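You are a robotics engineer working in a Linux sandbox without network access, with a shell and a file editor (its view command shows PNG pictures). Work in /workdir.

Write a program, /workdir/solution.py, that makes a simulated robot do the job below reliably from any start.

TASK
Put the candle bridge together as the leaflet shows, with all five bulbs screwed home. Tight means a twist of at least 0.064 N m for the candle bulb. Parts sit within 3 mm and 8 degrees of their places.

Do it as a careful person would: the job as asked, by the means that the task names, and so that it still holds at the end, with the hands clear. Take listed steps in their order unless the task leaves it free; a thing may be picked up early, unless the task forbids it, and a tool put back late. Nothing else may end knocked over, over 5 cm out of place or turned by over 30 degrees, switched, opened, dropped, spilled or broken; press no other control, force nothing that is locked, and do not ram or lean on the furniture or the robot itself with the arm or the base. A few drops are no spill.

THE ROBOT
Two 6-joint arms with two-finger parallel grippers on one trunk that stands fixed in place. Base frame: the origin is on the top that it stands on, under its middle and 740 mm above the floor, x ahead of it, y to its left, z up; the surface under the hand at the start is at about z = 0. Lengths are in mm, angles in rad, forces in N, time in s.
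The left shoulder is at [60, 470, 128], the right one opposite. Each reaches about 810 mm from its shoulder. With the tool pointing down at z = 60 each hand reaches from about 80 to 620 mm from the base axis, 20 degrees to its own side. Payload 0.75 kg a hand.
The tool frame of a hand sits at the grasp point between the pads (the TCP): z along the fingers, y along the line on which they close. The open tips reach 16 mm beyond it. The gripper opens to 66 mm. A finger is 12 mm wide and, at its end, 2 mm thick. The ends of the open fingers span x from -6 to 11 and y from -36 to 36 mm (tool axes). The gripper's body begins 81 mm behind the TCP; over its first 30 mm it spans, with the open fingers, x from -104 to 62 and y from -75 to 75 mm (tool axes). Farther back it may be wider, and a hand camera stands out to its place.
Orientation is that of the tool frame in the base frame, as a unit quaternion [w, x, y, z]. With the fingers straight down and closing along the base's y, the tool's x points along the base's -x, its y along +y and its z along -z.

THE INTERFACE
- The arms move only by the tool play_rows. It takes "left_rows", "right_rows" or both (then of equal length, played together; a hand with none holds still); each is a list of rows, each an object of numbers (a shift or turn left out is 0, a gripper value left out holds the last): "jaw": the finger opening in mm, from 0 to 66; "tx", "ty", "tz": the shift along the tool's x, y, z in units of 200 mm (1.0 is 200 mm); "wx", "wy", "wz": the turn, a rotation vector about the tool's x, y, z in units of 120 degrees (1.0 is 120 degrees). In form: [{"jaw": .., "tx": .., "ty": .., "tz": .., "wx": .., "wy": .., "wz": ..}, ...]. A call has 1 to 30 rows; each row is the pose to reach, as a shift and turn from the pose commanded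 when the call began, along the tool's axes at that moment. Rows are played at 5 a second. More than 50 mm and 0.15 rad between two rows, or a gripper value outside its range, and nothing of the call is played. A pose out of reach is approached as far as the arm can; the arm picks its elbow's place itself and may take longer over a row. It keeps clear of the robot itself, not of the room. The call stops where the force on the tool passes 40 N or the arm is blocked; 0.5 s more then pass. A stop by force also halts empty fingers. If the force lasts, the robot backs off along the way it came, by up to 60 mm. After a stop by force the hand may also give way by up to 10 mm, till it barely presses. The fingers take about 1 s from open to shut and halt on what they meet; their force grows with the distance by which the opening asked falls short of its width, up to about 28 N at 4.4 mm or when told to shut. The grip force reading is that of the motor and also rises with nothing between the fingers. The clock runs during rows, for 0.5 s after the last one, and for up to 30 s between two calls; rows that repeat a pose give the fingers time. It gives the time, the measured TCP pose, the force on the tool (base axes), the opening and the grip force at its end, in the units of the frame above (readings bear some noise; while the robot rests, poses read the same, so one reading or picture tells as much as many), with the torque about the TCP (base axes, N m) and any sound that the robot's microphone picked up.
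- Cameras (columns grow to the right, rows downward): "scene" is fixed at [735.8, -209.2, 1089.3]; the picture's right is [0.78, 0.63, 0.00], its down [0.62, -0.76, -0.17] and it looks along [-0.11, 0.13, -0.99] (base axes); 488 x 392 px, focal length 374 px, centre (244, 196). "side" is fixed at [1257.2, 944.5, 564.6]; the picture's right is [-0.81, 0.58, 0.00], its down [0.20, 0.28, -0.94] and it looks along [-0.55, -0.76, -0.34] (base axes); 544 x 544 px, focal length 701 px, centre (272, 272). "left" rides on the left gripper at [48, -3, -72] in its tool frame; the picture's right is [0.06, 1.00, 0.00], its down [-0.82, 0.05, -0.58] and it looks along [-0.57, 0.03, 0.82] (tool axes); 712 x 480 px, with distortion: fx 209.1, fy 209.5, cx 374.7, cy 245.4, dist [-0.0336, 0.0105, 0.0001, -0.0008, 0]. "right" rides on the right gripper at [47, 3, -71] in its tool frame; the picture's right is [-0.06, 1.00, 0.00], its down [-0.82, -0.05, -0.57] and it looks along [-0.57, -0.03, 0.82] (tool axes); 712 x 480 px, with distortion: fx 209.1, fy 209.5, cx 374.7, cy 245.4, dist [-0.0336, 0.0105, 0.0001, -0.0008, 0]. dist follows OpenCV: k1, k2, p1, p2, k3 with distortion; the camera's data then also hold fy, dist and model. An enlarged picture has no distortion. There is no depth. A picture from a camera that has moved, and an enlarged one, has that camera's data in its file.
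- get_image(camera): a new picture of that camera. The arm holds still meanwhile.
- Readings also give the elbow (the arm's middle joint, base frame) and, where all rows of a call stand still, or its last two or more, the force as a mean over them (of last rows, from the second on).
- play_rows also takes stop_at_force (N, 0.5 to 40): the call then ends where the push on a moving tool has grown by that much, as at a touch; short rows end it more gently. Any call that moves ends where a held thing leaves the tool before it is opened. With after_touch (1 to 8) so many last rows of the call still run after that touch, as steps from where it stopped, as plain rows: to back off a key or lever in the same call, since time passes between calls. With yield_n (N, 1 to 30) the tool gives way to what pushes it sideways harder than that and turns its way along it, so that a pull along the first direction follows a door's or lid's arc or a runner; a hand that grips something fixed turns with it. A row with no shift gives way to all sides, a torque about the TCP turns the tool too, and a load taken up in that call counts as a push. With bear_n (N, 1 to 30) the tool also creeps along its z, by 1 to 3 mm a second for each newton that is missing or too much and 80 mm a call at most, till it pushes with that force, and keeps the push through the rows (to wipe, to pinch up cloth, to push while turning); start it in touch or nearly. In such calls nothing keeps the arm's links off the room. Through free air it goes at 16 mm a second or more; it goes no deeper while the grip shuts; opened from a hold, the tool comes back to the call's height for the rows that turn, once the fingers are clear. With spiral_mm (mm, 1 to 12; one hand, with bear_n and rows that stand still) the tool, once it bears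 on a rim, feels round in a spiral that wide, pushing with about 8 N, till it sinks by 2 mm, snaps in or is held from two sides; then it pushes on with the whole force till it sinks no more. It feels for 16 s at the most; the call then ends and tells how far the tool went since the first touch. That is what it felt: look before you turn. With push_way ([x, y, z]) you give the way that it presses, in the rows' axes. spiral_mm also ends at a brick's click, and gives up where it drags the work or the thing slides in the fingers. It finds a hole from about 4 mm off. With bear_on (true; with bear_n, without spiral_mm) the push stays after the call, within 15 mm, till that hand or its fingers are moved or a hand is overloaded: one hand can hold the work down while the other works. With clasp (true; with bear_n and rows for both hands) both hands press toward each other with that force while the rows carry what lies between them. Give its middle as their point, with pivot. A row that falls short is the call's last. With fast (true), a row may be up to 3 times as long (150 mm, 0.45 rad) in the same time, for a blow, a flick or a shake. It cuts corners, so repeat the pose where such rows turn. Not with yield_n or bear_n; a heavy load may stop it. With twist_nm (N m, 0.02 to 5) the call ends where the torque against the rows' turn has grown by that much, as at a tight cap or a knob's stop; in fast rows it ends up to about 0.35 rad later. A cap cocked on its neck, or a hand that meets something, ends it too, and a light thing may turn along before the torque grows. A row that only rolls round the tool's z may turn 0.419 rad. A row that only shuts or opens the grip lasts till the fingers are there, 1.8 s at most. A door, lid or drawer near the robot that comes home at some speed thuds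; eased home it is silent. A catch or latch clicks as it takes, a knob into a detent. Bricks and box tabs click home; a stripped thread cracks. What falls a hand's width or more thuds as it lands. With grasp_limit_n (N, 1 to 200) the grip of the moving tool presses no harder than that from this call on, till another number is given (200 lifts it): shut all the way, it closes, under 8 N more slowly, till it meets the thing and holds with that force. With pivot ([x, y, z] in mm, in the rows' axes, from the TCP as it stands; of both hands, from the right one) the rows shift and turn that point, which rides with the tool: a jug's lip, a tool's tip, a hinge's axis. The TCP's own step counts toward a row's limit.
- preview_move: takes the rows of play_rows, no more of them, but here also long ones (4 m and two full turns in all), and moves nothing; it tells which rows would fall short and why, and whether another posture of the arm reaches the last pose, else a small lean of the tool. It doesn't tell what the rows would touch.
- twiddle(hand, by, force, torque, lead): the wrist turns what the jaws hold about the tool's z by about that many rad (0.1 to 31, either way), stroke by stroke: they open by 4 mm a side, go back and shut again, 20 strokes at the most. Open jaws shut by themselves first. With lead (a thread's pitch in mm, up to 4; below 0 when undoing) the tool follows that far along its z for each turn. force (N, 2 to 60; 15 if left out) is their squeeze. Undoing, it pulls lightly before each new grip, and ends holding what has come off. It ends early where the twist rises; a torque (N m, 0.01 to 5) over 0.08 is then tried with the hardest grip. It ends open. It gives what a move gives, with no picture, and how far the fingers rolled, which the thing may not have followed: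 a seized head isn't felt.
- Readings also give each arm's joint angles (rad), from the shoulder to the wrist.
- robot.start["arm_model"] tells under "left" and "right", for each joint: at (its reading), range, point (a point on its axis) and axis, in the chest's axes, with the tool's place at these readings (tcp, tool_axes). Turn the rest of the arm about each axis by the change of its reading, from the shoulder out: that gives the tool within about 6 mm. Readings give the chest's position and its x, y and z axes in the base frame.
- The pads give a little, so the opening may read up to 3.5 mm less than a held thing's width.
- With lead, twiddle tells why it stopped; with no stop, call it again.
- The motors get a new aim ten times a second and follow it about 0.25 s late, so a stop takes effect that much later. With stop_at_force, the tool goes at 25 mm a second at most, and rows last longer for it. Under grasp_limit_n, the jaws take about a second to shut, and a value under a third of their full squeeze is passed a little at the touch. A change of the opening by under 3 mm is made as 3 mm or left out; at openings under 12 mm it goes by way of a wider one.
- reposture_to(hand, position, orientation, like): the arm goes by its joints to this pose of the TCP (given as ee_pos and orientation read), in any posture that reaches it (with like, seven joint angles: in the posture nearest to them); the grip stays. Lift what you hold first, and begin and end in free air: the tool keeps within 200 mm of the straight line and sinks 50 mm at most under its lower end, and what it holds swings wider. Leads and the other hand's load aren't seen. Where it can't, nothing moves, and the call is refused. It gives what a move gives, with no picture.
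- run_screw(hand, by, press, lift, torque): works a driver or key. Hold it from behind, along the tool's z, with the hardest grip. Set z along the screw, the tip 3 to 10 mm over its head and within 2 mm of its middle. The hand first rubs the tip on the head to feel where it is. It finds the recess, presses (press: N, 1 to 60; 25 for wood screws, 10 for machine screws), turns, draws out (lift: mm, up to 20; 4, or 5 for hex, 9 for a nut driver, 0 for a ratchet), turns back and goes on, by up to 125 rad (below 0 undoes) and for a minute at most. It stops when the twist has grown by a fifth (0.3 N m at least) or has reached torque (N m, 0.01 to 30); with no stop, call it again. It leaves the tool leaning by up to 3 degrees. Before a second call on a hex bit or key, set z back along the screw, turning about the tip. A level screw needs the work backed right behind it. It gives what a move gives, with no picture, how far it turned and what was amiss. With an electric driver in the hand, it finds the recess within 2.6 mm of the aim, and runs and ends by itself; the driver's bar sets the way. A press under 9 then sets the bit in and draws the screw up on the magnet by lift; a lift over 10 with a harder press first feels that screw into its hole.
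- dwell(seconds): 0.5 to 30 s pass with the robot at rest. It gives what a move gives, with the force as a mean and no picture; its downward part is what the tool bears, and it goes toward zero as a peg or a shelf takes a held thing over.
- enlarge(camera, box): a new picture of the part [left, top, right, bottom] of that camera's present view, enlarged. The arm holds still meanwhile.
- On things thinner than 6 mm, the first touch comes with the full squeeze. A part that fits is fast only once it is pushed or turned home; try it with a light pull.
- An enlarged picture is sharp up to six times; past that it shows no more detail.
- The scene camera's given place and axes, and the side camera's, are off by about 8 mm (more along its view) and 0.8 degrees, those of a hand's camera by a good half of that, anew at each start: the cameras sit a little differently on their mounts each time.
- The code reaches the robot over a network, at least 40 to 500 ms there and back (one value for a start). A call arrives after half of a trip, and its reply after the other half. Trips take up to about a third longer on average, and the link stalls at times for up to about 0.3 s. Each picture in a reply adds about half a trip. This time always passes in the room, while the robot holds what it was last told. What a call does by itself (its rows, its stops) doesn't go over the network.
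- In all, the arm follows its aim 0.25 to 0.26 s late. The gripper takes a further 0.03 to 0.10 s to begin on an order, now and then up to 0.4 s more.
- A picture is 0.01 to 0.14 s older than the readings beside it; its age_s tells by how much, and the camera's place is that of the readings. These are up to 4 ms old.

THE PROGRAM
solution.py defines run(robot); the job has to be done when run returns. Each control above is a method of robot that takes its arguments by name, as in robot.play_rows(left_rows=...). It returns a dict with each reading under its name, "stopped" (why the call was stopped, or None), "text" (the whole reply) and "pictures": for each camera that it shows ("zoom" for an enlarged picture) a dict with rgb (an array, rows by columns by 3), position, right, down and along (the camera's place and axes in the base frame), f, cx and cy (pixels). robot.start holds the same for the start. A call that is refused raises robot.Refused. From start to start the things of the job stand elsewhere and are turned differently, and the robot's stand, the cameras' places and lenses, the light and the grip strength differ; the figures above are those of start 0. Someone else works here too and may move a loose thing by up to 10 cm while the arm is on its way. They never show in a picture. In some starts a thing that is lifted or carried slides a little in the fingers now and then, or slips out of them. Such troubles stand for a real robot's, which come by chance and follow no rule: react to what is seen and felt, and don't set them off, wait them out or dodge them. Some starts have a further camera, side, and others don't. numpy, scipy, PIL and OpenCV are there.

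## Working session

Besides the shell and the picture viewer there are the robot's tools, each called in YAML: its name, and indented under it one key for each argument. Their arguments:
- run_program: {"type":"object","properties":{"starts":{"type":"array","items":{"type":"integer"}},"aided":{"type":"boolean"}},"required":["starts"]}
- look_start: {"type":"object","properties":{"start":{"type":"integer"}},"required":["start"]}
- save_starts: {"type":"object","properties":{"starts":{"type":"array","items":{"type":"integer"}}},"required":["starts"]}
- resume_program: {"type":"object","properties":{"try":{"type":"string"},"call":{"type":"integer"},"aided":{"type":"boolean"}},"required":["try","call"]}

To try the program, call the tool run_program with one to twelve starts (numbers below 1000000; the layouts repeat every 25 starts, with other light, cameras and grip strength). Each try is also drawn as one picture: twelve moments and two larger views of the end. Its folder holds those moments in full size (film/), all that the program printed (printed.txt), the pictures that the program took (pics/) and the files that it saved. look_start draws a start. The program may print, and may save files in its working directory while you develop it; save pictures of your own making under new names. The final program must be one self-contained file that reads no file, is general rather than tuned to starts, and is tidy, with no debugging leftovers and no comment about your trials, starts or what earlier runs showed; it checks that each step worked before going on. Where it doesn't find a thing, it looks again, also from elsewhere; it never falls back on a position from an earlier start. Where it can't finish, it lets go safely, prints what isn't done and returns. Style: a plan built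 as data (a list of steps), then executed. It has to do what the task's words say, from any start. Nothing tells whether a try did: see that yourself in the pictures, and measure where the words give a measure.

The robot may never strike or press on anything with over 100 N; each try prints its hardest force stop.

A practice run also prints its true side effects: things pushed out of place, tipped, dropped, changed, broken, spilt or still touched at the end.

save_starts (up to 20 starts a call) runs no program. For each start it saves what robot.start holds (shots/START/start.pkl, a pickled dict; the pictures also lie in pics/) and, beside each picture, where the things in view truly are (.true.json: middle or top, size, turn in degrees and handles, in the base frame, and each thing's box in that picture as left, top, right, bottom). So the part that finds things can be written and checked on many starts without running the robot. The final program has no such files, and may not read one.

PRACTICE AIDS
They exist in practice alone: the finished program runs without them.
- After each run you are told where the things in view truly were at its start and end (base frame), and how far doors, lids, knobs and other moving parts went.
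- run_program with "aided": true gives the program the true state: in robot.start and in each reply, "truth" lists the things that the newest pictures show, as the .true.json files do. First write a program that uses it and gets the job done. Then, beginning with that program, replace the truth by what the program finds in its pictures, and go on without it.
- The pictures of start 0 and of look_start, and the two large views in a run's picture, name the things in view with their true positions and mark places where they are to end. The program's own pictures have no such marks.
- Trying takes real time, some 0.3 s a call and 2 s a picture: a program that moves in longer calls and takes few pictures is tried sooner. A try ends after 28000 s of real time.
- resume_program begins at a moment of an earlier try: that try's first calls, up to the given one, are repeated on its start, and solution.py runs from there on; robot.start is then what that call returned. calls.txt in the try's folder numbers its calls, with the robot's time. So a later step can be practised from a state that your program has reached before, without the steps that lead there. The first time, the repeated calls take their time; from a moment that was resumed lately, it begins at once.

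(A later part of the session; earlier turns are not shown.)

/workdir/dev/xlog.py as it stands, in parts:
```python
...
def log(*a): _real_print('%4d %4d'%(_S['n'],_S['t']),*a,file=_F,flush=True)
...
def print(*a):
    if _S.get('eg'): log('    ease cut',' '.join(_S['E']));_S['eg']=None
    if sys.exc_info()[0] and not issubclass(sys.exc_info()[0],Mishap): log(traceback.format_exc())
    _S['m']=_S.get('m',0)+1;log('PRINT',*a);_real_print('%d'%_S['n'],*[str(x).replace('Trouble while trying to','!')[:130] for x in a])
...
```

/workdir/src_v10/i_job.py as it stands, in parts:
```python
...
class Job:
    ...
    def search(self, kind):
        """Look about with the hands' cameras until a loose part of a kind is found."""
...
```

run_program:
  starts: [500,505,506,509,512,513,516,517,518,519,522,524]

```text
start 500: the program ran to its end; ended at 2110 s after 1360 calls; force stops 0; side effects: none; picture: runs/048_start500/film.png
truly, at the start (base frame, mm): candle bridge middle [460.0, 0.0, 79.0], turned 90.0 degrees; drip cup middle [662.0, -250.0, 15.0], turned 31.0 degrees; candle sleeve middle [343.0, -444.0, 10.0], turned 150.0 degrees; drip cup middle [584.0, -248.0, 14.0], turned 147.0 degrees; candle sleeve middle [579.0, -375.0, 42.0], turned 90.0 degrees; drip cup middle [515.0, -300.0, 18.0], turned 90.0 degrees; candle sleeve middle [480.0, -230.0, 28.0], turned -3.0 degrees; drip cup middle [423.0, -284.0, 18.0], turned -152.0 degrees; candle sleeve middle [423.0, -350.0, 42.0], turned 176.0 degrees; drip cup middle [309.0, -228.0, 6.0], turned -8.0 degrees; candle sleeve middle [314.0, -366.0, 30.0], turned 178.0 degrees; wooden tree middle [582.0, 207.0, 24.0], turned 65.0 degrees; wooden tree middle [561.0, 294.0, 32.0], turned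 88.0 degrees; wooden tree middle [532.0, 209.0, 9.0], turned -2.0 degrees; wooden tree middle [601.0, 244.0, 24.0], turned -101.0 degrees; candle bulb middle [642.0, 209.0, 9.0], turned 1.0 degrees
truly, at the end (base frame, mm): candle bridge middle [457.0, -1.0, 79.0], turned 90.0 degrees; drip cup middle [436.0, -166.0, 51.0], turned -18.0 degrees; candle sleeve middle [438.0, 164.0, 78.0], turned 7.0 degrees; drip cup middle [437.0, 82.0, 75.0], turned 110.0 degrees; candle sleeve middle [438.0, 82.0, 102.0], turned 54.0 degrees; drip cup middle [437.0, -1.0, 99.0], turned 142.0 degrees; candle sleeve middle [436.0, -166.0, 78.0], turned 41.0 degrees; drip cup middle [437.0, -83.0, 75.0], turned -166.0 degrees; candle sleeve middle [437.0, -1.0, 126.0], turned -117.0 degrees; drip cup middle [437.0, 164.0, 51.0], turned 22.0 degrees; candle sleeve middle [436.0, -83.0, 102.0], turned -160.0 degrees; wooden tree middle [488.0, 41.0, 33.0], turned -44.0 degrees; wooden tree middle [487.0, -43.0, 33.0], turned 120.0 degrees; wooden tree middle [488.0, 125.0, 33.0], turned 68.0 degrees; wooden tree middle [487.0, -126.0, 33.0], turned 0.0 degrees; candle bulb middle [438.0, 165.0, 127.0], turned 39.0 degrees
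1360 END cpu119 seated [4, 5, 5, 5] checked 19 tight 5

start 505: the program ran to its end; ended at 2092 s after 1314 calls; force stops 0; side effects: none; picture: runs/048_start505/film.png
truly, at the start (base frame, mm): candle bridge middle [451.0, 3.0, 79.0], turned 88.0 degrees; drip cup middle [603.0, -487.0, 6.0], turned -101.0 degrees; candle sleeve middle [493.0, -457.0, 10.0], turned 1.0 degrees; drip cup middle [579.0, -300.0, 18.0], turned 90.0 degrees; candle sleeve middle [577.0, -238.0, 30.0], turned 108.0 degrees; drip cup middle [515.0, -300.0, 18.0], turned 90.0 degrees; candle sleeve middle [431.0, -321.0, 42.0], turned -152.0 degrees; drip cup middle [459.0, -258.0, 18.0], turned -65.0 degrees; candle sleeve middle [530.0, -347.0, 42.0], turned -12.0 degrees; drip cup middle [307.0, -246.0, 6.0], turned -142.0 degrees; candle sleeve middle [369.0, -373.0, 42.0], turned -155.0 degrees; wooden tree middle [611.0, 290.0, 32.0], turned 90.0 degrees; wooden tree middle [501.0, 235.0, 17.0], turned -68.0 degrees; wooden tree middle [539.0, 240.0, 24.0], turned -160.0 degrees; wooden tree middle [419.0, 290.0, 32.0], turned 90.0 degrees; candle bulb middle [561.0, 406.0, 28.0], turned 123.0 degrees
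truly, at the end (base frame, mm): candle bridge middle [445.0, -1.0, 79.0], turned 89.0 degrees; drip cup middle [428.0, 82.0, 75.0], turned -117.0 degrees; candle sleeve middle [423.0, -166.0, 78.0], turned -136.0 degrees; drip cup middle [426.0, 0.0, 99.0], turned 110.0 degrees; candle sleeve middle [427.0, 82.0, 102.0], turned 74.0 degrees; drip cup middle [423.0, -165.0, 51.0], turned 56.0 degrees; candle sleeve middle [425.0, -1.0, 126.0], turned -156.0 degrees; drip cup middle [424.0, -83.0, 75.0], turned -45.0 degrees; candle sleeve middle [429.0, 164.0, 78.0], turned -54.0 degrees; drip cup middle [429.0, 164.0, 51.0], turned -65.0 degrees; candle sleeve middle [423.0, -83.0, 102.0], turned -134.0 degrees; wooden tree middle [477.0, 40.0, 33.0], turned -38.0 degrees; wooden tree middle [478.0, 123.0, 33.0], turned -70.0 degrees; wooden tree middle [475.0, -44.0, 33.0], turned -51.0 degrees; wooden tree middle [474.0, -126.0, 33.0], turned 153.0 degrees; candle bulb middle [427.0, 82.0, 151.0], turned 159.0 degrees
683 ! put a sleeve in place 1: a sleeve is not where it was
1314 END cpu132 seated [4, 5, 5, 5] checked 19 tight 5

start 506: the program ran to its end; ended at 2280 s after 1351 calls; force stops 1, the hardest at 40 N; side effects: none; picture: runs/048_start506/film.png
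truly, at the start (base frame, mm): candle bridge middle [460.0, 0.0, 79.0], turned 90.0 degrees; drip cup middle [688.0, -309.0, 12.0], turned 176.0 degrees; candle sleeve middle [591.0, -462.0, 10.0], turned 174.0 degrees; drip cup middle [578.0, -263.0, 18.0], turned 73.0 degrees; candle sleeve middle [579.0, -375.0, 42.0], turned 90.0 degrees; drip cup middle [515.0, -300.0, 18.0], turned 90.0 degrees; candle sleeve middle [488.0, -376.0, 42.0], turned -68.0 degrees; drip cup middle [451.0, -300.0, 18.0], turned 90.0 degrees; candle sleeve middle [493.0, -229.0, 27.0], turned 118.0 degrees; drip cup middle [340.0, -318.0, 12.0], turned 28.0 degrees; candle sleeve middle [302.0, -257.0, 30.0], turned 175.0 degrees; wooden tree middle [596.0, 217.0, 24.0], turned -118.0 degrees; wooden tree middle [547.0, 290.0, 32.0], turned 90.0 degrees; wooden tree middle [483.0, 290.0, 32.0], turned 90.0 degrees; wooden tree middle [427.0, 245.0, 24.0], turned -84.0 degrees; candle bulb middle [645.0, 408.0, 28.0], turned 3.0 degrees
truly, at the end (base frame, mm): candle bridge middle [461.0, 1.0, 79.0], turned 90.0 degrees; drip cup middle [442.0, 0.0, 99.0], turned -150.0 degrees; candle sleeve middle [442.0, -164.0, 78.0], turned -31.0 degrees; drip cup middle [442.0, 83.0, 75.0], turned -161.0 degrees; candle sleeve middle [441.0, 83.0, 102.0], turned 63.0 degrees; drip cup middle [442.0, -164.0, 51.0], turned 112.0 degrees; candle sleeve middle [441.0, 0.0, 126.0], turned -76.0 degrees; drip cup middle [442.0, -82.0, 75.0], turned 114.0 degrees; candle sleeve middle [441.0, 166.0, 78.0], turned 132.0 degrees; drip cup middle [441.0, 165.0, 51.0], turned -31.0 degrees; candle sleeve middle [442.0, -82.0, 102.0], turned 148.0 degrees; wooden tree middle [493.0, -41.0, 33.0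], turned -104.0 degrees; wooden tree middle [492.0, 43.0, 33.0], turned -88.0 degrees; wooden tree middle [492.0, -124.0, 33.0], turned 106.0 degrees; wooden tree middle [491.0, 125.0, 33.0], turned -105.0 degrees; candle bulb middle [441.0, 83.0, 151.0], turned 41.0 degrees
378 ! put a cup in place 4: a cup is not where it was
738 SEARCH sleeve
816 ! put a bulb in place 1: the left arm was stopped: stopped in row 1 (left hand): the force on the tool passed its limit at 40 N (t
825 ! get over a mishap: the thread of a socket holds the bulb, so it is left there
1118 ! screw bulb 3 home: the fingers missed the bulb
1351 END cpu139 seated [4, 5, 5, 5] checked 19 tight 5

start 509: the program ran to its end; ended at 2053 s after 1287 calls; force stops 0; side effects: none; picture: runs/048_start509/film.png
truly, at the start (base frame, mm): candle bridge middle [451.0, -8.0, 79.0], turned 89.0 degrees; drip cup middle [676.0, -318.0, 18.0], turned -31.0 degrees; candle sleeve middle [475.0, -458.0, 10.0], turned -180.0 degrees; drip cup middle [586.0, -266.0, 18.0], turned 112.0 degrees; candle sleeve middle [587.0, -352.0, 42.0], turned 159.0 degrees; drip cup middle [503.0, -271.0, 18.0], turned 14.0 degrees; candle sleeve middle [545.0, -372.0, 42.0], turned -139.0 degrees; drip cup middle [429.0, -326.0, 18.0], turned 112.0 degrees; candle sleeve middle [491.0, -378.0, 42.0], turned -105.0 degrees; drip cup middle [323.0, -278.0, 6.0], turned 165.0 degrees; candle sleeve middle [326.0, -370.0, 30.0], turned -13.0 degrees; wooden tree middle [611.0, 290.0, 32.0], turned 90.0 degrees; wooden tree middle [610.0, 232.0, 24.0], turned 9.0 degrees; wooden tree middle [547.0, 209.0, 24.0], turned 123.0 degrees; wooden tree middle [474.0, 232.0, 13.0], turned -161.0 degrees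; candle bulb middle [643.0, 360.0, 38.0], turned 90.0 degrees
truly, at the end (base frame, mm): candle bridge middle [450.0, -9.0, 79.0], turned 90.0 degrees; drip cup middle [429.0, -174.0, 51.0], turned 14.0 degrees; candle sleeve middle [431.0, 156.0, 78.0], turned 42.0 degrees; drip cup middle [431.0, 156.0, 51.0], turned -151.0 degrees; candle sleeve middle [431.0, 74.0, 102.0], turned -86.0 degrees; drip cup middle [430.0, -9.0, 99.0], turned 42.0 degrees; candle sleeve middle [430.0, -8.0, 126.0], turned -125.0 degrees; drip cup middle [431.0, 74.0, 75.0], turned -122.0 degrees; candle sleeve middle [430.0, -91.0, 102.0], turned -70.0 degrees; drip cup middle [430.0, -91.0, 75.0], turned 178.0 degrees; candle sleeve middle [429.0, -174.0, 78.0], turned 5.0 degrees; wooden tree middle [480.0, -134.0, 33.0], turned 126.0 degrees; wooden tree middle [480.0, 33.0, 33.0], turned -14.0 degrees; wooden tree middle [481.0, -51.0, 33.0], turned 166.0 degrees; wooden tree middle [482.0, 116.0, 33.0], turned -158.0 degrees; candle bulb middle [430.0, -9.0, 175.0], turned 86.0 degrees
1287 END cpu124 seated [4, 5, 5, 5] checked 19 tight 5

start 512: the program ran to its end; ended at 2211 s after 1355 calls; force stops 0; side effects: none; picture: runs/048_start512/film.png
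truly, at the start (base frame, mm): candle bridge middle [460.0, 0.0, 79.0], turned 90.0 degrees; drip cup middle [682.0, -274.0, 14.0], turned 159.0 degrees; candle sleeve middle [643.0, -375.0, 42.0], turned 90.0 degrees; drip cup middle [592.0, -285.0, 18.0], turned -174.0 degrees; candle sleeve middle [579.0, -375.0, 42.0], turned 90.0 degrees; drip cup middle [428.0, -250.0, 15.0], turned -2.0 degrees; candle sleeve middle [530.0, -394.0, 42.0], turned 75.0 degrees; drip cup middle [436.0, -333.0, 18.0], turned -44.0 degrees; candle sleeve middle [538.0, -236.0, 30.0], turned -178.0 degrees; drip cup middle [309.0, -334.0, 6.0], turned 6.0 degrees; candle sleeve middle [351.0, -239.0, 30.0], turned 50.0 degrees; wooden tree middle [582.0, 201.0, 9.0], turned -160.0 degrees; wooden tree middle [553.0, 217.0, 24.0], turned 76.0 degrees; wooden tree middle [483.0, 290.0, 32.0], turned 90.0 degrees; wooden tree middle [419.0, 290.0, 32.0], turned 90.0 degrees; candle bulb middle [710.0, 229.0, 9.0], turned -126.0 degrees
truly, at the end (base frame, mm): candle bridge middle [456.0, 1.0, 79.0], turned 90.0 degrees; drip cup middle [438.0, -164.0, 51.0], turned 87.0 degrees; candle sleeve middle [435.0, 83.0, 102.0], turned 162.0 degrees; drip cup middle [435.0, 167.0, 51.0], turned -92.0 degrees; candle sleeve middle [436.0, 1.0, 126.0], turned 112.0 degrees; drip cup middle [435.0, 84.0, 75.0], turned -16.0 degrees; candle sleeve middle [435.0, 166.0, 78.0], turned 25.0 degrees; drip cup middle [437.0, 1.0, 99.0], turned 16.0 degrees; candle sleeve middle [437.0, -81.0, 102.0], turned -159.0 degrees; drip cup middle [436.0, -81.0, 75.0], turned 21.0 degrees; candle sleeve middle [437.0, -164.0, 78.0], turned 50.0 degrees; wooden tree middle [486.0, 126.0, 33.0], turned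 137.0 degrees; wooden tree middle [488.0, -40.0, 33.0], turned 133.0 degrees; wooden tree middle [488.0, 43.0, 33.0], turned 105.0 degrees; wooden tree middle [489.0, -123.0, 33.0], turned -105.0 degrees; candle bulb middle [436.0, 84.0, 151.0], turned -62.0 degrees
1355 END cpu136 seated [4, 5, 5, 5] checked 19 tight 5

start 513: the program ran to its end; ended at 2588 s after 1473 calls; force stops 0; side effects: none; picture: runs/048_start513/film.png
truly, at the start (base frame, mm): candle bridge middle [460.0, 0.0, 79.0], turned 90.0 degrees; drip cup middle [639.0, -414.0, 18.0], turned -101.0 degrees; candle sleeve middle [463.0, -414.0, 42.0], turned 60.0 degrees; drip cup middle [590.0, -306.0, 18.0], turned 89.0 degrees; candle sleeve middle [588.0, -381.0, 42.0], turned 89.0 degrees; drip cup middle [473.0, -280.0, 18.0], turned 51.0 degrees; candle sleeve middle [535.0, -336.0, 42.0], turned 21.0 degrees; drip cup middle [447.0, -350.0, 18.0], turned 98.0 degrees; candle sleeve middle [542.0, -234.0, 30.0], turned 179.0 degrees; drip cup middle [229.0, -279.0, 6.0], turned 115.0 degrees; candle sleeve middle [313.0, -236.0, 30.0], turned -67.0 degrees; wooden tree middle [482.0, 296.0, 32.0], turned -75.0 degrees; wooden tree middle [496.0, 239.0, 14.0], turned 172.0 degrees; wooden tree middle [571.0, 220.0, 9.0], turned 105.0 degrees; wooden tree middle [442.0, 245.0, 24.0], turned -114.0 degrees; candle bulb middle [541.0, 458.0, 9.0], turned 0.0 degrees
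truly, at the end (base frame, mm): candle bridge middle [460.0, -2.0, 79.0], turned 90.0 degrees; drip cup middle [441.0, 80.0, 75.0], turned -143.0 degrees; candle sleeve middle [442.0, 163.0, 78.0], turned -11.0 degrees; drip cup middle [440.0, -85.0, 75.0], turned 117.0 degrees; candle sleeve middle [440.0, -2.0, 126.0], turned 122.0 degrees; drip cup middle [442.0, 163.0, 51.0], turned 178.0 degrees; candle sleeve middle [441.0, 80.0, 102.0], turned -30.0 degrees; drip cup middle [441.0, -2.0, 99.0], turned 160.0 degrees; candle sleeve middle [440.0, -84.0, 102.0], turned -165.0 degrees; drip cup middle [440.0, -167.0, 51.0], turned 103.0 degrees; candle sleeve middle [439.0, -166.0, 78.0], turned -78.0 degrees; wooden tree middle [491.0, -44.0, 33.0], turned -48.0 degrees; wooden tree middle [490.0, -127.0, 33.0], turned -80.0 degrees; wooden tree middle [492.0, 123.0, 33.0], turned -2.0 degrees; wooden tree middle [491.0, 40.0, 33.0], turned -149.0 degrees; candle bulb middle [439.0, -167.0, 127.0], turned 131.0 degrees
376 ! put a cup in place 5: a cup is not where it was
574 SEARCH cup
1473 END cpu155 seated [4, 5, 5, 5] checked 19 tight 5

start 516: the program ran to its end; ended at 2452 s after 1426 calls; force stops 0; side effects: none; picture: runs/048_start516/film.png
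truly, at the start (base frame, mm): candle bridge middle [483.0, -6.0, 79.0], turned 96.0 degrees; drip cup middle [681.0, -314.0, 15.0], turned 163.0 degrees; candle sleeve middle [665.0, -391.0, 42.0], turned 125.0 degrees; drip cup middle [579.0, -300.0, 18.0], turned 90.0 degrees; candle sleeve middle [579.0, -375.0, 42.0], turned 90.0 degrees; drip cup middle [478.0, -363.0, 18.0], turned -5.0 degrees; candle sleeve middle [538.0, -379.0, 42.0], turned -166.0 degrees; drip cup middle [451.0, -300.0, 18.0], turned 90.0 degrees; candle sleeve middle [429.0, -388.0, 42.0], turned 60.0 degrees; drip cup middle [322.0, -289.0, 6.0], turned 132.0 degrees; candle sleeve middle [397.0, -317.0, 42.0], turned 79.0 degrees; wooden tree middle [586.0, 231.0, 24.0], turned 135.0 degrees; wooden tree middle [547.0, 290.0, 32.0], turned 90.0 degrees; wooden tree middle [483.0, 290.0, 32.0], turned 90.0 degrees; wooden tree middle [419.0, 290.0, 32.0], turned 90.0 degrees; candle bulb middle [685.0, 322.0, 28.0], turned 5.0 degrees
truly, at the end (base frame, mm): candle bridge middle [478.0, -9.0, 79.0], turned 96.0 degrees; drip cup middle [477.0, -175.0, 51.0], turned -17.0 degrees; candle sleeve middle [441.0, 153.0, 78.0], turned 128.0 degrees; drip cup middle [449.0, 72.0, 75.0], turned -163.0 degrees; candle sleeve middle [459.0, -11.0, 126.0], turned 88.0 degrees; drip cup middle [441.0, 154.0, 51.0], turned 55.0 degrees; candle sleeve middle [450.0, 71.0, 102.0], turned 164.0 degrees; drip cup middle [459.0, -11.0, 99.0], turned 5.0 degrees; candle sleeve middle [468.0, -92.0, 102.0], turned 89.0 degrees; drip cup middle [468.0, -93.0, 75.0], turned 135.0 degrees; candle sleeve middle [476.0, -175.0, 78.0], turned 90.0 degrees; wooden tree middle [514.0, -47.0, 33.0],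 turned -175.0 degrees; wooden tree middle [522.0, -129.0, 33.0], turned 121.0 degrees; wooden tree middle [504.0, 37.0, 33.0], turned -125.0 degrees; wooden tree middle [496.0, 119.0, 33.0], turned 123.0 degrees; candle bulb middle [458.0, -11.0, 175.0], turned -38.0 degrees
1426 END cpu137 seated [4, 5, 5, 5] checked 19 tight 5

start 517: the program ran to its end; ended at 2142 s after 1328 calls; force stops 0; side effects: none; picture: runs/048_start517/film.png
truly, at the start (base frame, mm): candle bridge middle [456.0, 15.0, 79.0], turned 95.0 degrees; drip cup middle [684.0, -357.0, 15.0], turned -70.0 degrees; candle sleeve middle [624.0, -357.0, 42.0], turned -48.0 degrees; drip cup middle [586.0, -298.0, 18.0], turned 87.0 degrees; candle sleeve middle [583.0, -373.0, 42.0], turned 87.0 degrees; drip cup middle [524.0, -251.0, 18.0], turned 119.0 degrees; candle sleeve middle [472.0, -387.0, 42.0], turned 42.0 degrees; drip cup middle [433.0, -263.0, 18.0], turned -20.0 degrees; candle sleeve middle [430.0, -364.0, 42.0], turned 126.0 degrees; drip cup middle [226.0, -305.0, 6.0], turned -133.0 degrees; candle sleeve middle [290.0, -237.0, 30.0], turned -53.0 degrees; wooden tree middle [611.0, 290.0, 32.0], turned 90.0 degrees; wooden tree middle [553.0, 225.0, 24.0], turned 169.0 degrees; wooden tree middle [591.0, 232.0, 9.0], turned -18.0 degrees; wooden tree middle [419.0, 290.0, 32.0], turned 90.0 degrees; candle bulb middle [549.0, 455.0, 9.0], turned -156.0 degrees
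truly, at the end (base frame, mm): candle bridge middle [452.0, 15.0, 79.0], turned 94.0 degrees; drip cup middle [444.0, -150.0, 51.0], turned 88.0 degrees; candle sleeve middle [420.0, 178.0, 78.0], turned -35.0 degrees; drip cup middle [420.0, 178.0, 51.0], turned 68.0 degrees; candle sleeve middle [433.0, 13.0, 126.0], turned 113.0 degrees; drip cup middle [426.0, 96.0, 75.0], turned 58.0 degrees; candle sleeve middle [426.0, 96.0, 102.0], turned -14.0 degrees; drip cup middle [433.0, 13.0, 99.0], turned -80.0 degrees; candle sleeve middle [439.0, -69.0, 102.0], turned 157.0 degrees; drip cup middle [438.0, -68.0, 75.0], turned -136.0 degrees; candle sleeve middle [445.0, -151.0, 78.0], turned -84.0 degrees; wooden tree middle [486.0, -24.0, 33.0], turned -31.0 degrees; wooden tree middle [480.0, 59.0, 33.0], turned 133.0 degrees; wooden tree middle [474.0, 142.0, 33.0], turned 5.0 degrees; wooden tree middle [493.0, -107.0, 33.0], turned 112.0 degrees; candle bulb middle [426.0, 96.0, 151.0], turned -35.0 degrees
1328 END cpu131 seated [4, 5, 5, 5] checked 19 tight 5

start 518: the program ran to its end; ended at 2131 s after 1290 calls; force stops 0; side effects: none; picture: runs/048_start518/film.png
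truly, at the start (base frame, mm): candle bridge middle [456.0, -8.0, 79.0], turned 94.0 degrees; drip cup middle [628.0, -420.0, 15.0], turned -13.0 degrees; candle sleeve middle [581.0, -460.0, 10.0], turned 178.0 degrees; drip cup middle [593.0, -328.0, 18.0], turned 177.0 degrees; candle sleeve middle [597.0, -213.0, 10.0], turned -174.0 degrees; drip cup middle [536.0, -312.0, 18.0], turned 115.0 degrees; candle sleeve middle [499.0, -394.0, 42.0], turned -19.0 degrees; drip cup middle [451.0, -300.0, 18.0], turned 90.0 degrees; candle sleeve middle [454.0, -345.0, 42.0], turned 64.0 degrees; drip cup middle [350.0, -355.0, 15.0], turned -23.0 degrees; candle sleeve middle [339.0, -303.0, 30.0], turned 45.0 degrees; wooden tree middle [602.0, 227.0, 24.0], turned -120.0 degrees; wooden tree middle [560.0, 213.0, 24.0], turned 106.0 degrees; wooden tree middle [427.0, 231.0, 13.0], turned -119.0 degrees; wooden tree middle [419.0, 290.0, 32.0], turned 90.0 degrees; candle bulb middle [641.0, 244.0, 28.0], turned -168.0 degrees
truly, at the end (base frame, mm): candle bridge middle [456.0, -8.0, 79.0], turned 94.0 degrees; drip cup middle [424.0, 155.0, 51.0], turned 42.0 degrees; candle sleeve middle [447.0, -174.0, 78.0], turned -144.0 degrees; drip cup middle [436.0, -10.0, 99.0], turned -148.0 degrees; candle sleeve middle [441.0, -92.0, 102.0], turned 97.0 degrees; drip cup middle [442.0, -92.0, 75.0], turned 144.0 degrees; candle sleeve middle [429.0, 72.0, 102.0], turned 125.0 degrees; drip cup middle [448.0, -174.0, 51.0], turned 58.0 degrees; candle sleeve middle [424.0, 155.0, 78.0], turned -125.0 degrees; drip cup middle [430.0, 73.0, 75.0], turned -115.0 degrees; candle sleeve middle [435.0, -10.0, 126.0], turned 101.0 degrees; wooden tree middle [483.0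, 36.0, 33.0], turned 108.0 degrees; wooden tree middle [489.0, -48.0, 33.0], turned 145.0 degrees; wooden tree middle [477.0, 118.0, 33.0], turned -141.0 degrees; wooden tree middle [496.0, -131.0, 33.0], turned 148.0 degrees; candle bulb middle [430.0, 72.0, 151.0], turned -139.0 degrees
1290 END cpu125 seated [4, 5, 5, 5] checked 19 tight 5

start 519: the program ran to its end; ended at 2082 s after 1360 calls; force stops 0; side effects: none; picture: runs/048_start519/film.png
truly, at the start (base frame, mm): candle bridge middle [448.0, -6.0, 79.0], turned 91.0 degrees; drip cup middle [684.0, -310.0, 13.0], turned -66.0 degrees; candle sleeve middle [422.0, -465.0, 10.0], turned -176.0 degrees; drip cup middle [579.0, -300.0, 18.0], turned 90.0 degrees; candle sleeve middle [579.0, -375.0, 42.0], turned 90.0 degrees; drip cup middle [495.0, -268.0, 18.0], turned -102.0 degrees; candle sleeve middle [492.0, -357.0, 42.0], turned -83.0 degrees; drip cup middle [441.0, -260.0, 18.0], turned -4.0 degrees; candle sleeve middle [473.0, -320.0, 42.0], turned 97.0 degrees; drip cup middle [337.0, -233.0, 6.0], turned 63.0 degrees; candle sleeve middle [339.0, -291.0, 30.0], turned 29.0 degrees; wooden tree middle [611.0, 209.0, 24.0], turned -4.0 degrees; wooden tree middle [545.0, 314.0, 32.0], turned 85.0 degrees; wooden tree middle [555.0, 207.0, 24.0], turned -127.0 degrees; wooden tree middle [417.0, 325.0, 32.0], turned 85.0 degrees; candle bulb middle [647.0, 375.0, 38.0], turned 85.0 degrees
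truly, at the end (base frame, mm): candle bridge middle [448.0, -6.0, 79.0], turned 91.0 degrees; drip cup middle [425.0, 76.0, 75.0], turned -12.0 degrees; candle sleeve middle [431.0, -172.0, 78.0], turned 120.0 degrees; drip cup middle [424.0, 158.0, 51.0], turned -172.0 degrees; candle sleeve middle [426.0, 76.0, 102.0], turned -135.0 degrees; drip cup middle [430.0, -89.0, 75.0], turned -101.0 degrees; candle sleeve middle [429.0, -89.0, 102.0], turned -52.0 degrees; drip cup middle [427.0, -7.0, 99.0], turned 48.0 degrees; candle sleeve middle [428.0, -6.0, 126.0], turned 160.0 degrees; drip cup middle [432.0, -171.0, 51.0], turned 150.0 degrees; candle sleeve middle [423.0, 159.0, 78.0], turned 37.0 degrees; wooden tree middle [480.0, -47.0, 33.0], turned 17.0 degrees; wooden tree middle [482.0, -130.0, 33.0], turned 46.0 degrees; wooden tree middle [478.0, 36.0, 33.0], turned -133.0 degrees; wooden tree middle [476.0, 119.0, 33.0], turned 106.0 degrees; candle bulb middle [429.0, -89.0, 151.0], turned 161.0 degrees
1360 END cpu125 seated [4, 5, 5, 5] checked 19 tight 5

start 522: the program ran to its end; ended at 1969 s after 1263 calls; force stops 0; side effects: none; picture: runs/048_start522/film.png
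truly, at the start (base frame, mm): candle bridge middle [447.0, -8.0, 79.0], turned 94.0 degrees; drip cup middle [673.0, -279.0, 18.0], turned -89.0 degrees; candle sleeve middle [653.0, -404.0, 42.0], turned -16.0 degrees; drip cup middle [591.0, -246.0, 13.0], turned -177.0 degrees; candle sleeve middle [579.0, -375.0, 42.0], turned 90.0 degrees; drip cup middle [525.0, -270.0, 18.0], turned -24.0 degrees; candle sleeve middle [515.0, -375.0, 42.0], turned 90.0 degrees; drip cup middle [451.0, -300.0, 18.0], turned 90.0 degrees; candle sleeve middle [406.0, -274.0, 42.0], turned -143.0 degrees; drip cup middle [338.0, -273.0, 11.0], turned -57.0 degrees; candle sleeve middle [342.0, -346.0, 30.0], turned 169.0 degrees; wooden tree middle [611.0, 290.0, 32.0], turned 90.0 degrees; wooden tree middle [547.0, 290.0, 32.0], turned 90.0 degrees; wooden tree middle [486.0, 246.0, 24.0], turned -142.0 degrees; wooden tree middle [445.0, 233.0, 9.0], turned 145.0 degrees; candle bulb middle [549.0, 405.0, 28.0], turned 75.0 degrees
truly, at the end (base frame, mm): candle bridge middle [443.0, -8.0, 79.0], turned 94.0 degrees; drip cup middle [429.0, -92.0, 75.0], turned -60.0 degrees; candle sleeve middle [417.0, 73.0, 102.0], turned 16.0 degrees; drip cup middle [436.0, -174.0, 51.0], turned 160.0 degrees; candle sleeve middle [423.0, -10.0, 126.0], turned 121.0 degrees; drip cup middle [411.0, 154.0, 51.0], turned 1.0 degrees; candle sleeve middle [411.0, 155.0, 78.0], turned 43.0 degrees; drip cup middle [423.0, -10.0, 99.0], turned 81.0 degrees; candle sleeve middle [429.0, -92.0, 102.0], turned -146.0 degrees; drip cup middle [417.0, 73.0, 75.0], turned 173.0 degrees; candle sleeve middle [436.0, -174.0, 78.0], turned -176.0 degrees; wooden tree middle [476.0, -48.0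, 33.0], turned 81.0 degrees; wooden tree middle [471.0, 36.0, 33.0], turned 91.0 degrees; wooden tree middle [483.0, -130.0, 33.0], turned -41.0 degrees; wooden tree middle [465.0, 119.0, 33.0], turned -13.0 degrees; candle bulb middle [411.0, 155.0, 127.0], turned -70.0 degrees
404 ! put a cup in place 3: the right arm was stopped: stopped in row 6 (right hand): the held thing left the tool; the commanded pose
1263 END cpu121 seated [4, 5, 5, 5] checked 19 tight 5

start 524: the program ran to its end; ended at 2442 s after 1434 calls; force stops 1, the hardest at 40 N; side effects: none; picture: runs/048_start524/film.png
truly, at the start (base frame, mm): candle bridge middle [430.0, -4.0, 79.0], turned 87.0 degrees; drip cup middle [630.0, -322.0, 15.0], turned 150.0 degrees; candle sleeve middle [613.0, -244.0, 30.0], turned -77.0 degrees; drip cup middle [532.0, -319.0, 18.0], turned -129.0 degrees; candle sleeve middle [529.0, -375.0, 42.0], turned 90.0 degrees; drip cup middle [474.0, -305.0, 18.0], turned 177.0 degrees; candle sleeve middle [465.0, -375.0, 42.0], turned 90.0 degrees; drip cup middle [412.0, -284.0, 18.0], turned -20.0 degrees; candle sleeve middle [401.0, -375.0, 42.0], turned 90.0 degrees; drip cup middle [262.0, -251.0, 6.0], turned 55.0 degrees; candle sleeve middle [288.0, -341.0, 30.0], turned -91.0 degrees; wooden tree middle [561.0, 290.0, 32.0], turned 90.0 degrees; wooden tree middle [506.0, 191.0, 9.0], turned -155.0 degrees; wooden tree middle [378.0, 212.0, 9.0], turned 150.0 degrees; wooden tree middle [369.0, 290.0, 32.0], turned 90.0 degrees; candle bulb middle [490.0, 409.0, 28.0], turned 139.0 degrees
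truly, at the end (base frame, mm): candle bridge middle [432.0, -5.0, 79.0], turned 87.0 degrees; drip cup middle [417.0, 78.0, 75.0], turned -155.0 degrees; candle sleeve middle [417.0, 78.0, 102.0], turned -13.0 degrees; drip cup middle [403.0, -169.0, 51.0], turned -132.0 degrees; candle sleeve middle [421.0, 161.0, 78.0], turned -114.0 degrees; drip cup middle [421.0, 160.0, 51.0], turned -103.0 degrees; candle sleeve middle [412.0, -4.0, 126.0], turned 87.0 degrees; drip cup middle [412.0, -5.0, 99.0], turned 16.0 degrees; candle sleeve middle [408.0, -86.0, 102.0], turned 121.0 degrees; drip cup middle [408.0, -87.0, 75.0], turned 54.0 degrees; candle sleeve middle [403.0, -169.0, 78.0], turned -77.0 degrees; wooden tree middle [460.0, -49.0, 33.0], turned 127.0 degrees; wooden tree middle [469.0, 118.0, 33.0], turned 102.0 degrees; wooden tree middle [455.0, -132.0, 33.0], turned -58.0 degrees; wooden tree middle [464.0, 35.0, 33.0], turned 110.0 degrees; candle bulb middle [407.0, -87.0, 151.0], turned 145.0 degrees
852 ! put a bulb in place 1: the left arm was stopped: stopped in row 2 (left hand): the force on the tool passed its limit at 40 N (t
1434 END cpu144 seated [4, 5, 5, 5] checked 19 tight 5
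```

```bash
cd /workdir/dev; cat > fin.py <<'E'
import glob,sys,re
for run in sorted(glob.glob('/workdir/runs/%s_*'%sys.argv[1])):
    out=[];last=None;tq=None;st=0
    for l in list(open(run+'/log.txt'))+['0 0 SCREW']:
        w=l.split()
        if len(w)<3: continue
        if w[2]=='SCREW':
            if last: out.append('%.1f/%d/%s'%(last,st,tq))
            last=None;st=0
        if w[2]=='depth': last=float(w[3])
        if w[2]=='before': t=re.search(r'Tq \[(.*?)\]',l)[1].split(',')[2].strip()
        if w[2]=='turned':
            st=st+1 if w[4]=='True' else 0;tq=t
    print(run[-3:],*out)
E
python3 fin.py 048; W=170 ./L 048_start506 800 826 | grep -v check_seats; echo; W=170 ./L 048_start524 838 856 | grep -v check_seats; echo; W=170 ./L 048_start506 1095 1130 | grep -v check_seats
```

```text
500 10.0/2/-0.15 10.1/2/-0.15 9.3/3/-0.2 10.2/3/-0.19 9.8/2/-0.2
505 10.1/2/-0.17 10.0/2/-0.18 9.6/3/-0.21 10.2/2/-0.23 9.3/2/-0.19
506 10.3/2/-0.18 10.1/3/-0.15 8.5/1/-0.14 9.7/2/-0.19 11.2/2/-0.17 10.6/3/-0.21
509 10.0/2/-0.13 9.9/2/-0.22 9.2/2/-0.09 9.6/2/-0.16 9.4/2/-0.21
512 9.7/2/-0.21 10.4/2/-0.22 9.7/2/-0.22 9.8/2/-0.22 9.5/2/-0.21
513 10.0/2/-0.19 9.9/2/-0.19 9.6/2/-0.21 10.2/2/-0.23 10.0/2/-0.18
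516 9.6/2/-0.16 8.8/2/-0.17 9.5/2/-0.23 9.1/2/-0.15 10.4/2/-0.13
517 10.0/2/-0.19 9.2/2/-0.24 9.5/2/-0.25 10.2/2/-0.2 9.1/2/-0.16
518 9.7/2/-0.1 9.9/2/-0.19 10.5/2/-0.22 9.5/3/-0.12 10.1/2/-0.16
519 9.8/2/-0.18 9.5/2/-0.17 10.2/2/-0.18 10.3/2/-0.2 10.4/2/-0.16
522 9.8/2/-0.17 9.7/2/-0.15 9.9/2/-0.17 10.1/2/-0.17 9.5/2/-0.09
524 9.6/2/-0.16 9.9/2/-0.17 10.7/2/-0.23 10.3/2/-0.15 9.8/2/-0.18
 800 1162 check_grip bulb True n106/0.79 n106/0.80 [-0.4 0.2 -0.2] 0.4
 800 1162 INSERT bulb bridge[ -20 -165] h23/65 jaw25 q [-1. 0.9 0.9 -0.7 0.3 0.7]
 803 1171 check_grip bulb True n60/0.77 n59/0.77 [ 0.2 -0.8 -0.1] 0.3
 803 1171 bridge n85 f0.60 l0.37 [-1.5 -0.8 -0.5] [-0.1 0.1 -0.4]
 805 1177 grip 0 16.9 Tq [0.09, 0.04, -0.07] F [1.5, -2.4, 2.2]
 806 1177 check_grip bulb True n75/0.74 n75/0.74 [-0. 0. -0.1] 0.2
 806 1177 bridge n56 f0.71 l0.56 [-1.5 -1.6 -0.9] [ 0.2 0.2 -0.2]
 816 1188 REPLY stopped in row 1 (left hand): the force on the tool passed its limit at 40 N (the readings are from after the []
 816 1188 ease cut 11.6/1.7/1/3 9.8/1.1/1/1 9.4/0.5/2/0 4.4/0.5/0/3 3.5/0.3/2/0 3.2/0.1/2/0 3.0/0.1/2/1 2.8/1.0/4/1
 816 1188 PRINT Trouble while trying to put a bulb in place 1: the left arm was stopped: stopped in row 1 (left hand): the force on the tool passed its limit at 40 N (the
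 817 1189 grip 0 16.6 Tq [-0.11, -0.09, 0.0] F [0.1, -2.8, -1.8]
 819 1191 check_grip bulb True n61/0.73 n60/0.74 [-0.9 2.5 0. ] 5.5
 819 1191 bridge n75 f0.68 l0.12 [-0.8 -3.3 -1.3] [0.1 0.3 0.3]
 819 1191 depth_in 4.2
 822 1196 check_grip bulb True n64/0.71 n61/0.72 [ 0.1 -0.6 0. ] 0.8
 822 1196 bridge n158 f0.74 l0.07 [-0.9 -1.2 -0.2] [ 0.1 0.2 -0. ]
 822 1196 depth_in 4.2
 822 1196 let go, foot off rest [-0.2 -2.7 0.9] F [1.2, -1.2, 2.6]
 822 1196 before opening Tq [0.07, 0.03, -0.03] F [1.2, -1.2, 2.6]
 823 1197 grip 32 31.6 Tq [-0.03, -0.04, 0.06] F [-0.7, 1.7, 1.9]
 825 1199 bridge n37 f0.67 l0.55 [-1.4 0.2 0.7] [ 0. 0.2 -0.2]
 825 1199 seats True []
 825 1199 PRINT Trouble while trying to get over a mishap: the thread of a socket holds the bulb, so it is left there
 825 1199 SCREW bridge[ -20 -165]
 825 1199 stroke right h18/0 from -155 arc 328 gate 0

 838 1223 grip 0 16.6 Tq [-0.02, 0.03, -0.07] F [0.5, -0.1, 0.8]
 840 1224 check_grip bulb True n96/0.73 n96/0.73 [-0.9 -0.7 -0.3] 0.3
 840 1224 INSERT bulb bridge[-20 0] h17/45 jaw32 q [-0.9 0.3 1.5 0. 0.6 0. ]
 842 1230 check_grip bulb True n49/0.78 n49/0.75 [-0.2 0.1 -1.2] 0.4
 842 1230 bridge n399 f0.73 l0.63 [-0.4 -1. -0.8] [-0.1 0. 0. ]
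 844 1234 grip 0 16.9 Tq [0.06, 0.08, 0.06] F [-0.2, -0.8, 2.1]
 845 1234 check_grip bulb True n65/0.74 n65/0.74 [-0.2 0.3 0.3] 1.9
 845 1234 bridge n494 f0.77 l0.64 [-0.5 -0.8 -0.1] [-0.1 -0. -0.2]
 852 1243 REPLY stopped in row 2 (left hand): the force on the tool passed its limit at 40 N (the readings are from after the []
 852 1243 ease cut 11.1/1.1/2/1 9.5/0.8/2/0 5.9/1.0/1/1 4.6/1.4/1/0 4.0/1.4/6/1
 852 1243 PRINT Trouble while trying to put a bulb in place 1: the left arm was stopped: stopped in row 2 (left hand): the force on the tool passed its limit at 40 N (the
 853 1244 grip 0 16.6 Tq [-0.08, 0.12, -0.07] F [1.3, -1.5, -1.4]
 856 1248 check_grip bulb True n58/0.52 n60/0.71 [-1.1 1.1 -0.5] 1.7
 856 1248 bridge n401 f0.73 l0.64 [ 0.1 -0.6 -0.5] [-0. -0. -0.2]
 856 1248 depth_in -23.5
 856 1248 INSERT bulb bridge[-20 0] h19/41 jaw32 q [-0.8 0.5 1.2 -0.5 1. 0.9]

1096 1790 settle [ 0.5 -0.4 -7.1] calls 4
1098 1792 settle [ 0.1 -0.6 -0.8] calls 2
1099 1792 bridge n545 f0.82 l0.50 [-0.1 -1.4 0.1] [ 0.2 -0.2 0. ]
1099 1792 bulb_depth bulb n97 f0.76 l0.61 [ 0.2 -0.8 -0.6] 1.4
1099 1792 depth 8.70 [454.1 12.4 156.8]
1103 1796 settle [-1.9 -0.9 -0.8] calls 4
1104 1797 grip 0 17.2 Tq [0.14, -0.2, 0.04] F [-1.7, -0.6, 0.1]
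1105 1801 REPLY stopped in row 13 (right hand): the torque grew by the amount asked; the commanded pose is now the measured on []
1105 1801 before opening Tq [0.12, -0.14, -0.14] F [-1.5, -1.2, -0.1]
1106 1802 grip 32 32.4 Tq [-0.06, 0.08, -0.02] F [1.7, 2.9, 1.0]
1106 1802 turned 1.10 True off [-1.2 0.5 -3.5]
1109 1807 settle [ 0.1 -0.1 -6.2] calls 2
1110 1807 bridge n557 f0.82 l0.53 [-0.2 -0.5 -0.2] [0.2 0. 0. ]
1110 1807 bulb_depth bulb n102 f0.72 l0.59 [ 0.4 -2. 0.1] 0.1
1110 1807 depth 8.49 [453.7 12.2 156.7]
1114 1812 settle [ 0.6 0.8 -3.8] calls 4
1115 1813 grip 0 20.4 Tq [-0.01, -0.03, 0.07] F [-5.2, -5.2, 0.0]
1115 1813 before opening Tq [-0.01, -0.03, 0.07] F [-5.2, -5.2, 0.0]
1116 1814 grip 32 32.4 Tq [-0.03, 0.03, 0.07] F [-6.9, -4.0, -0.8]
1118 1817 PRINT Trouble while trying to screw bulb 3 home: the fingers missed the bulb
1118 1817 SCREW bridge[-20 0]
1118 1817 stroke left h19/45 from -351 arc 124 gate 0
1123 1833 bridge n213 f0.73 l0.33 [-0.5 -2.1 -0. ] [-0.2 0. -0.1]
1123 1833 bulb_depth bulb n77 f0.86 l0.82 [-1.3 -1.3 -0.2] 0.3
1123 1833 depth 8.72 [451.9 11.9 156.8]
1126 1837 settle [ 0.6 -0.2 -2.4] calls 2
1127 1837 bridge n243 f0.72 l0.46 [-0.5 -1.5 -1.1] [-0.1 -0.1 0. ]
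1127 1837 bulb_depth bulb n89 f0.79 l0.72 [-1.5 -1.6 -0.8] 0.5
1127 1837 depth 8.93 [451.8 12.3 156.2]
1128 1839 settle [-0.1 0.5 0.2] calls 1
1129 1840 grip 0 16.6 Tq [-0.02, -0.19, -0.05] F [-0.3, 3.0, -0.6]
1130 1849 before opening Tq [-0.07, 0.03, 0.02] F [-10.5, 6.4, 0.0]
```

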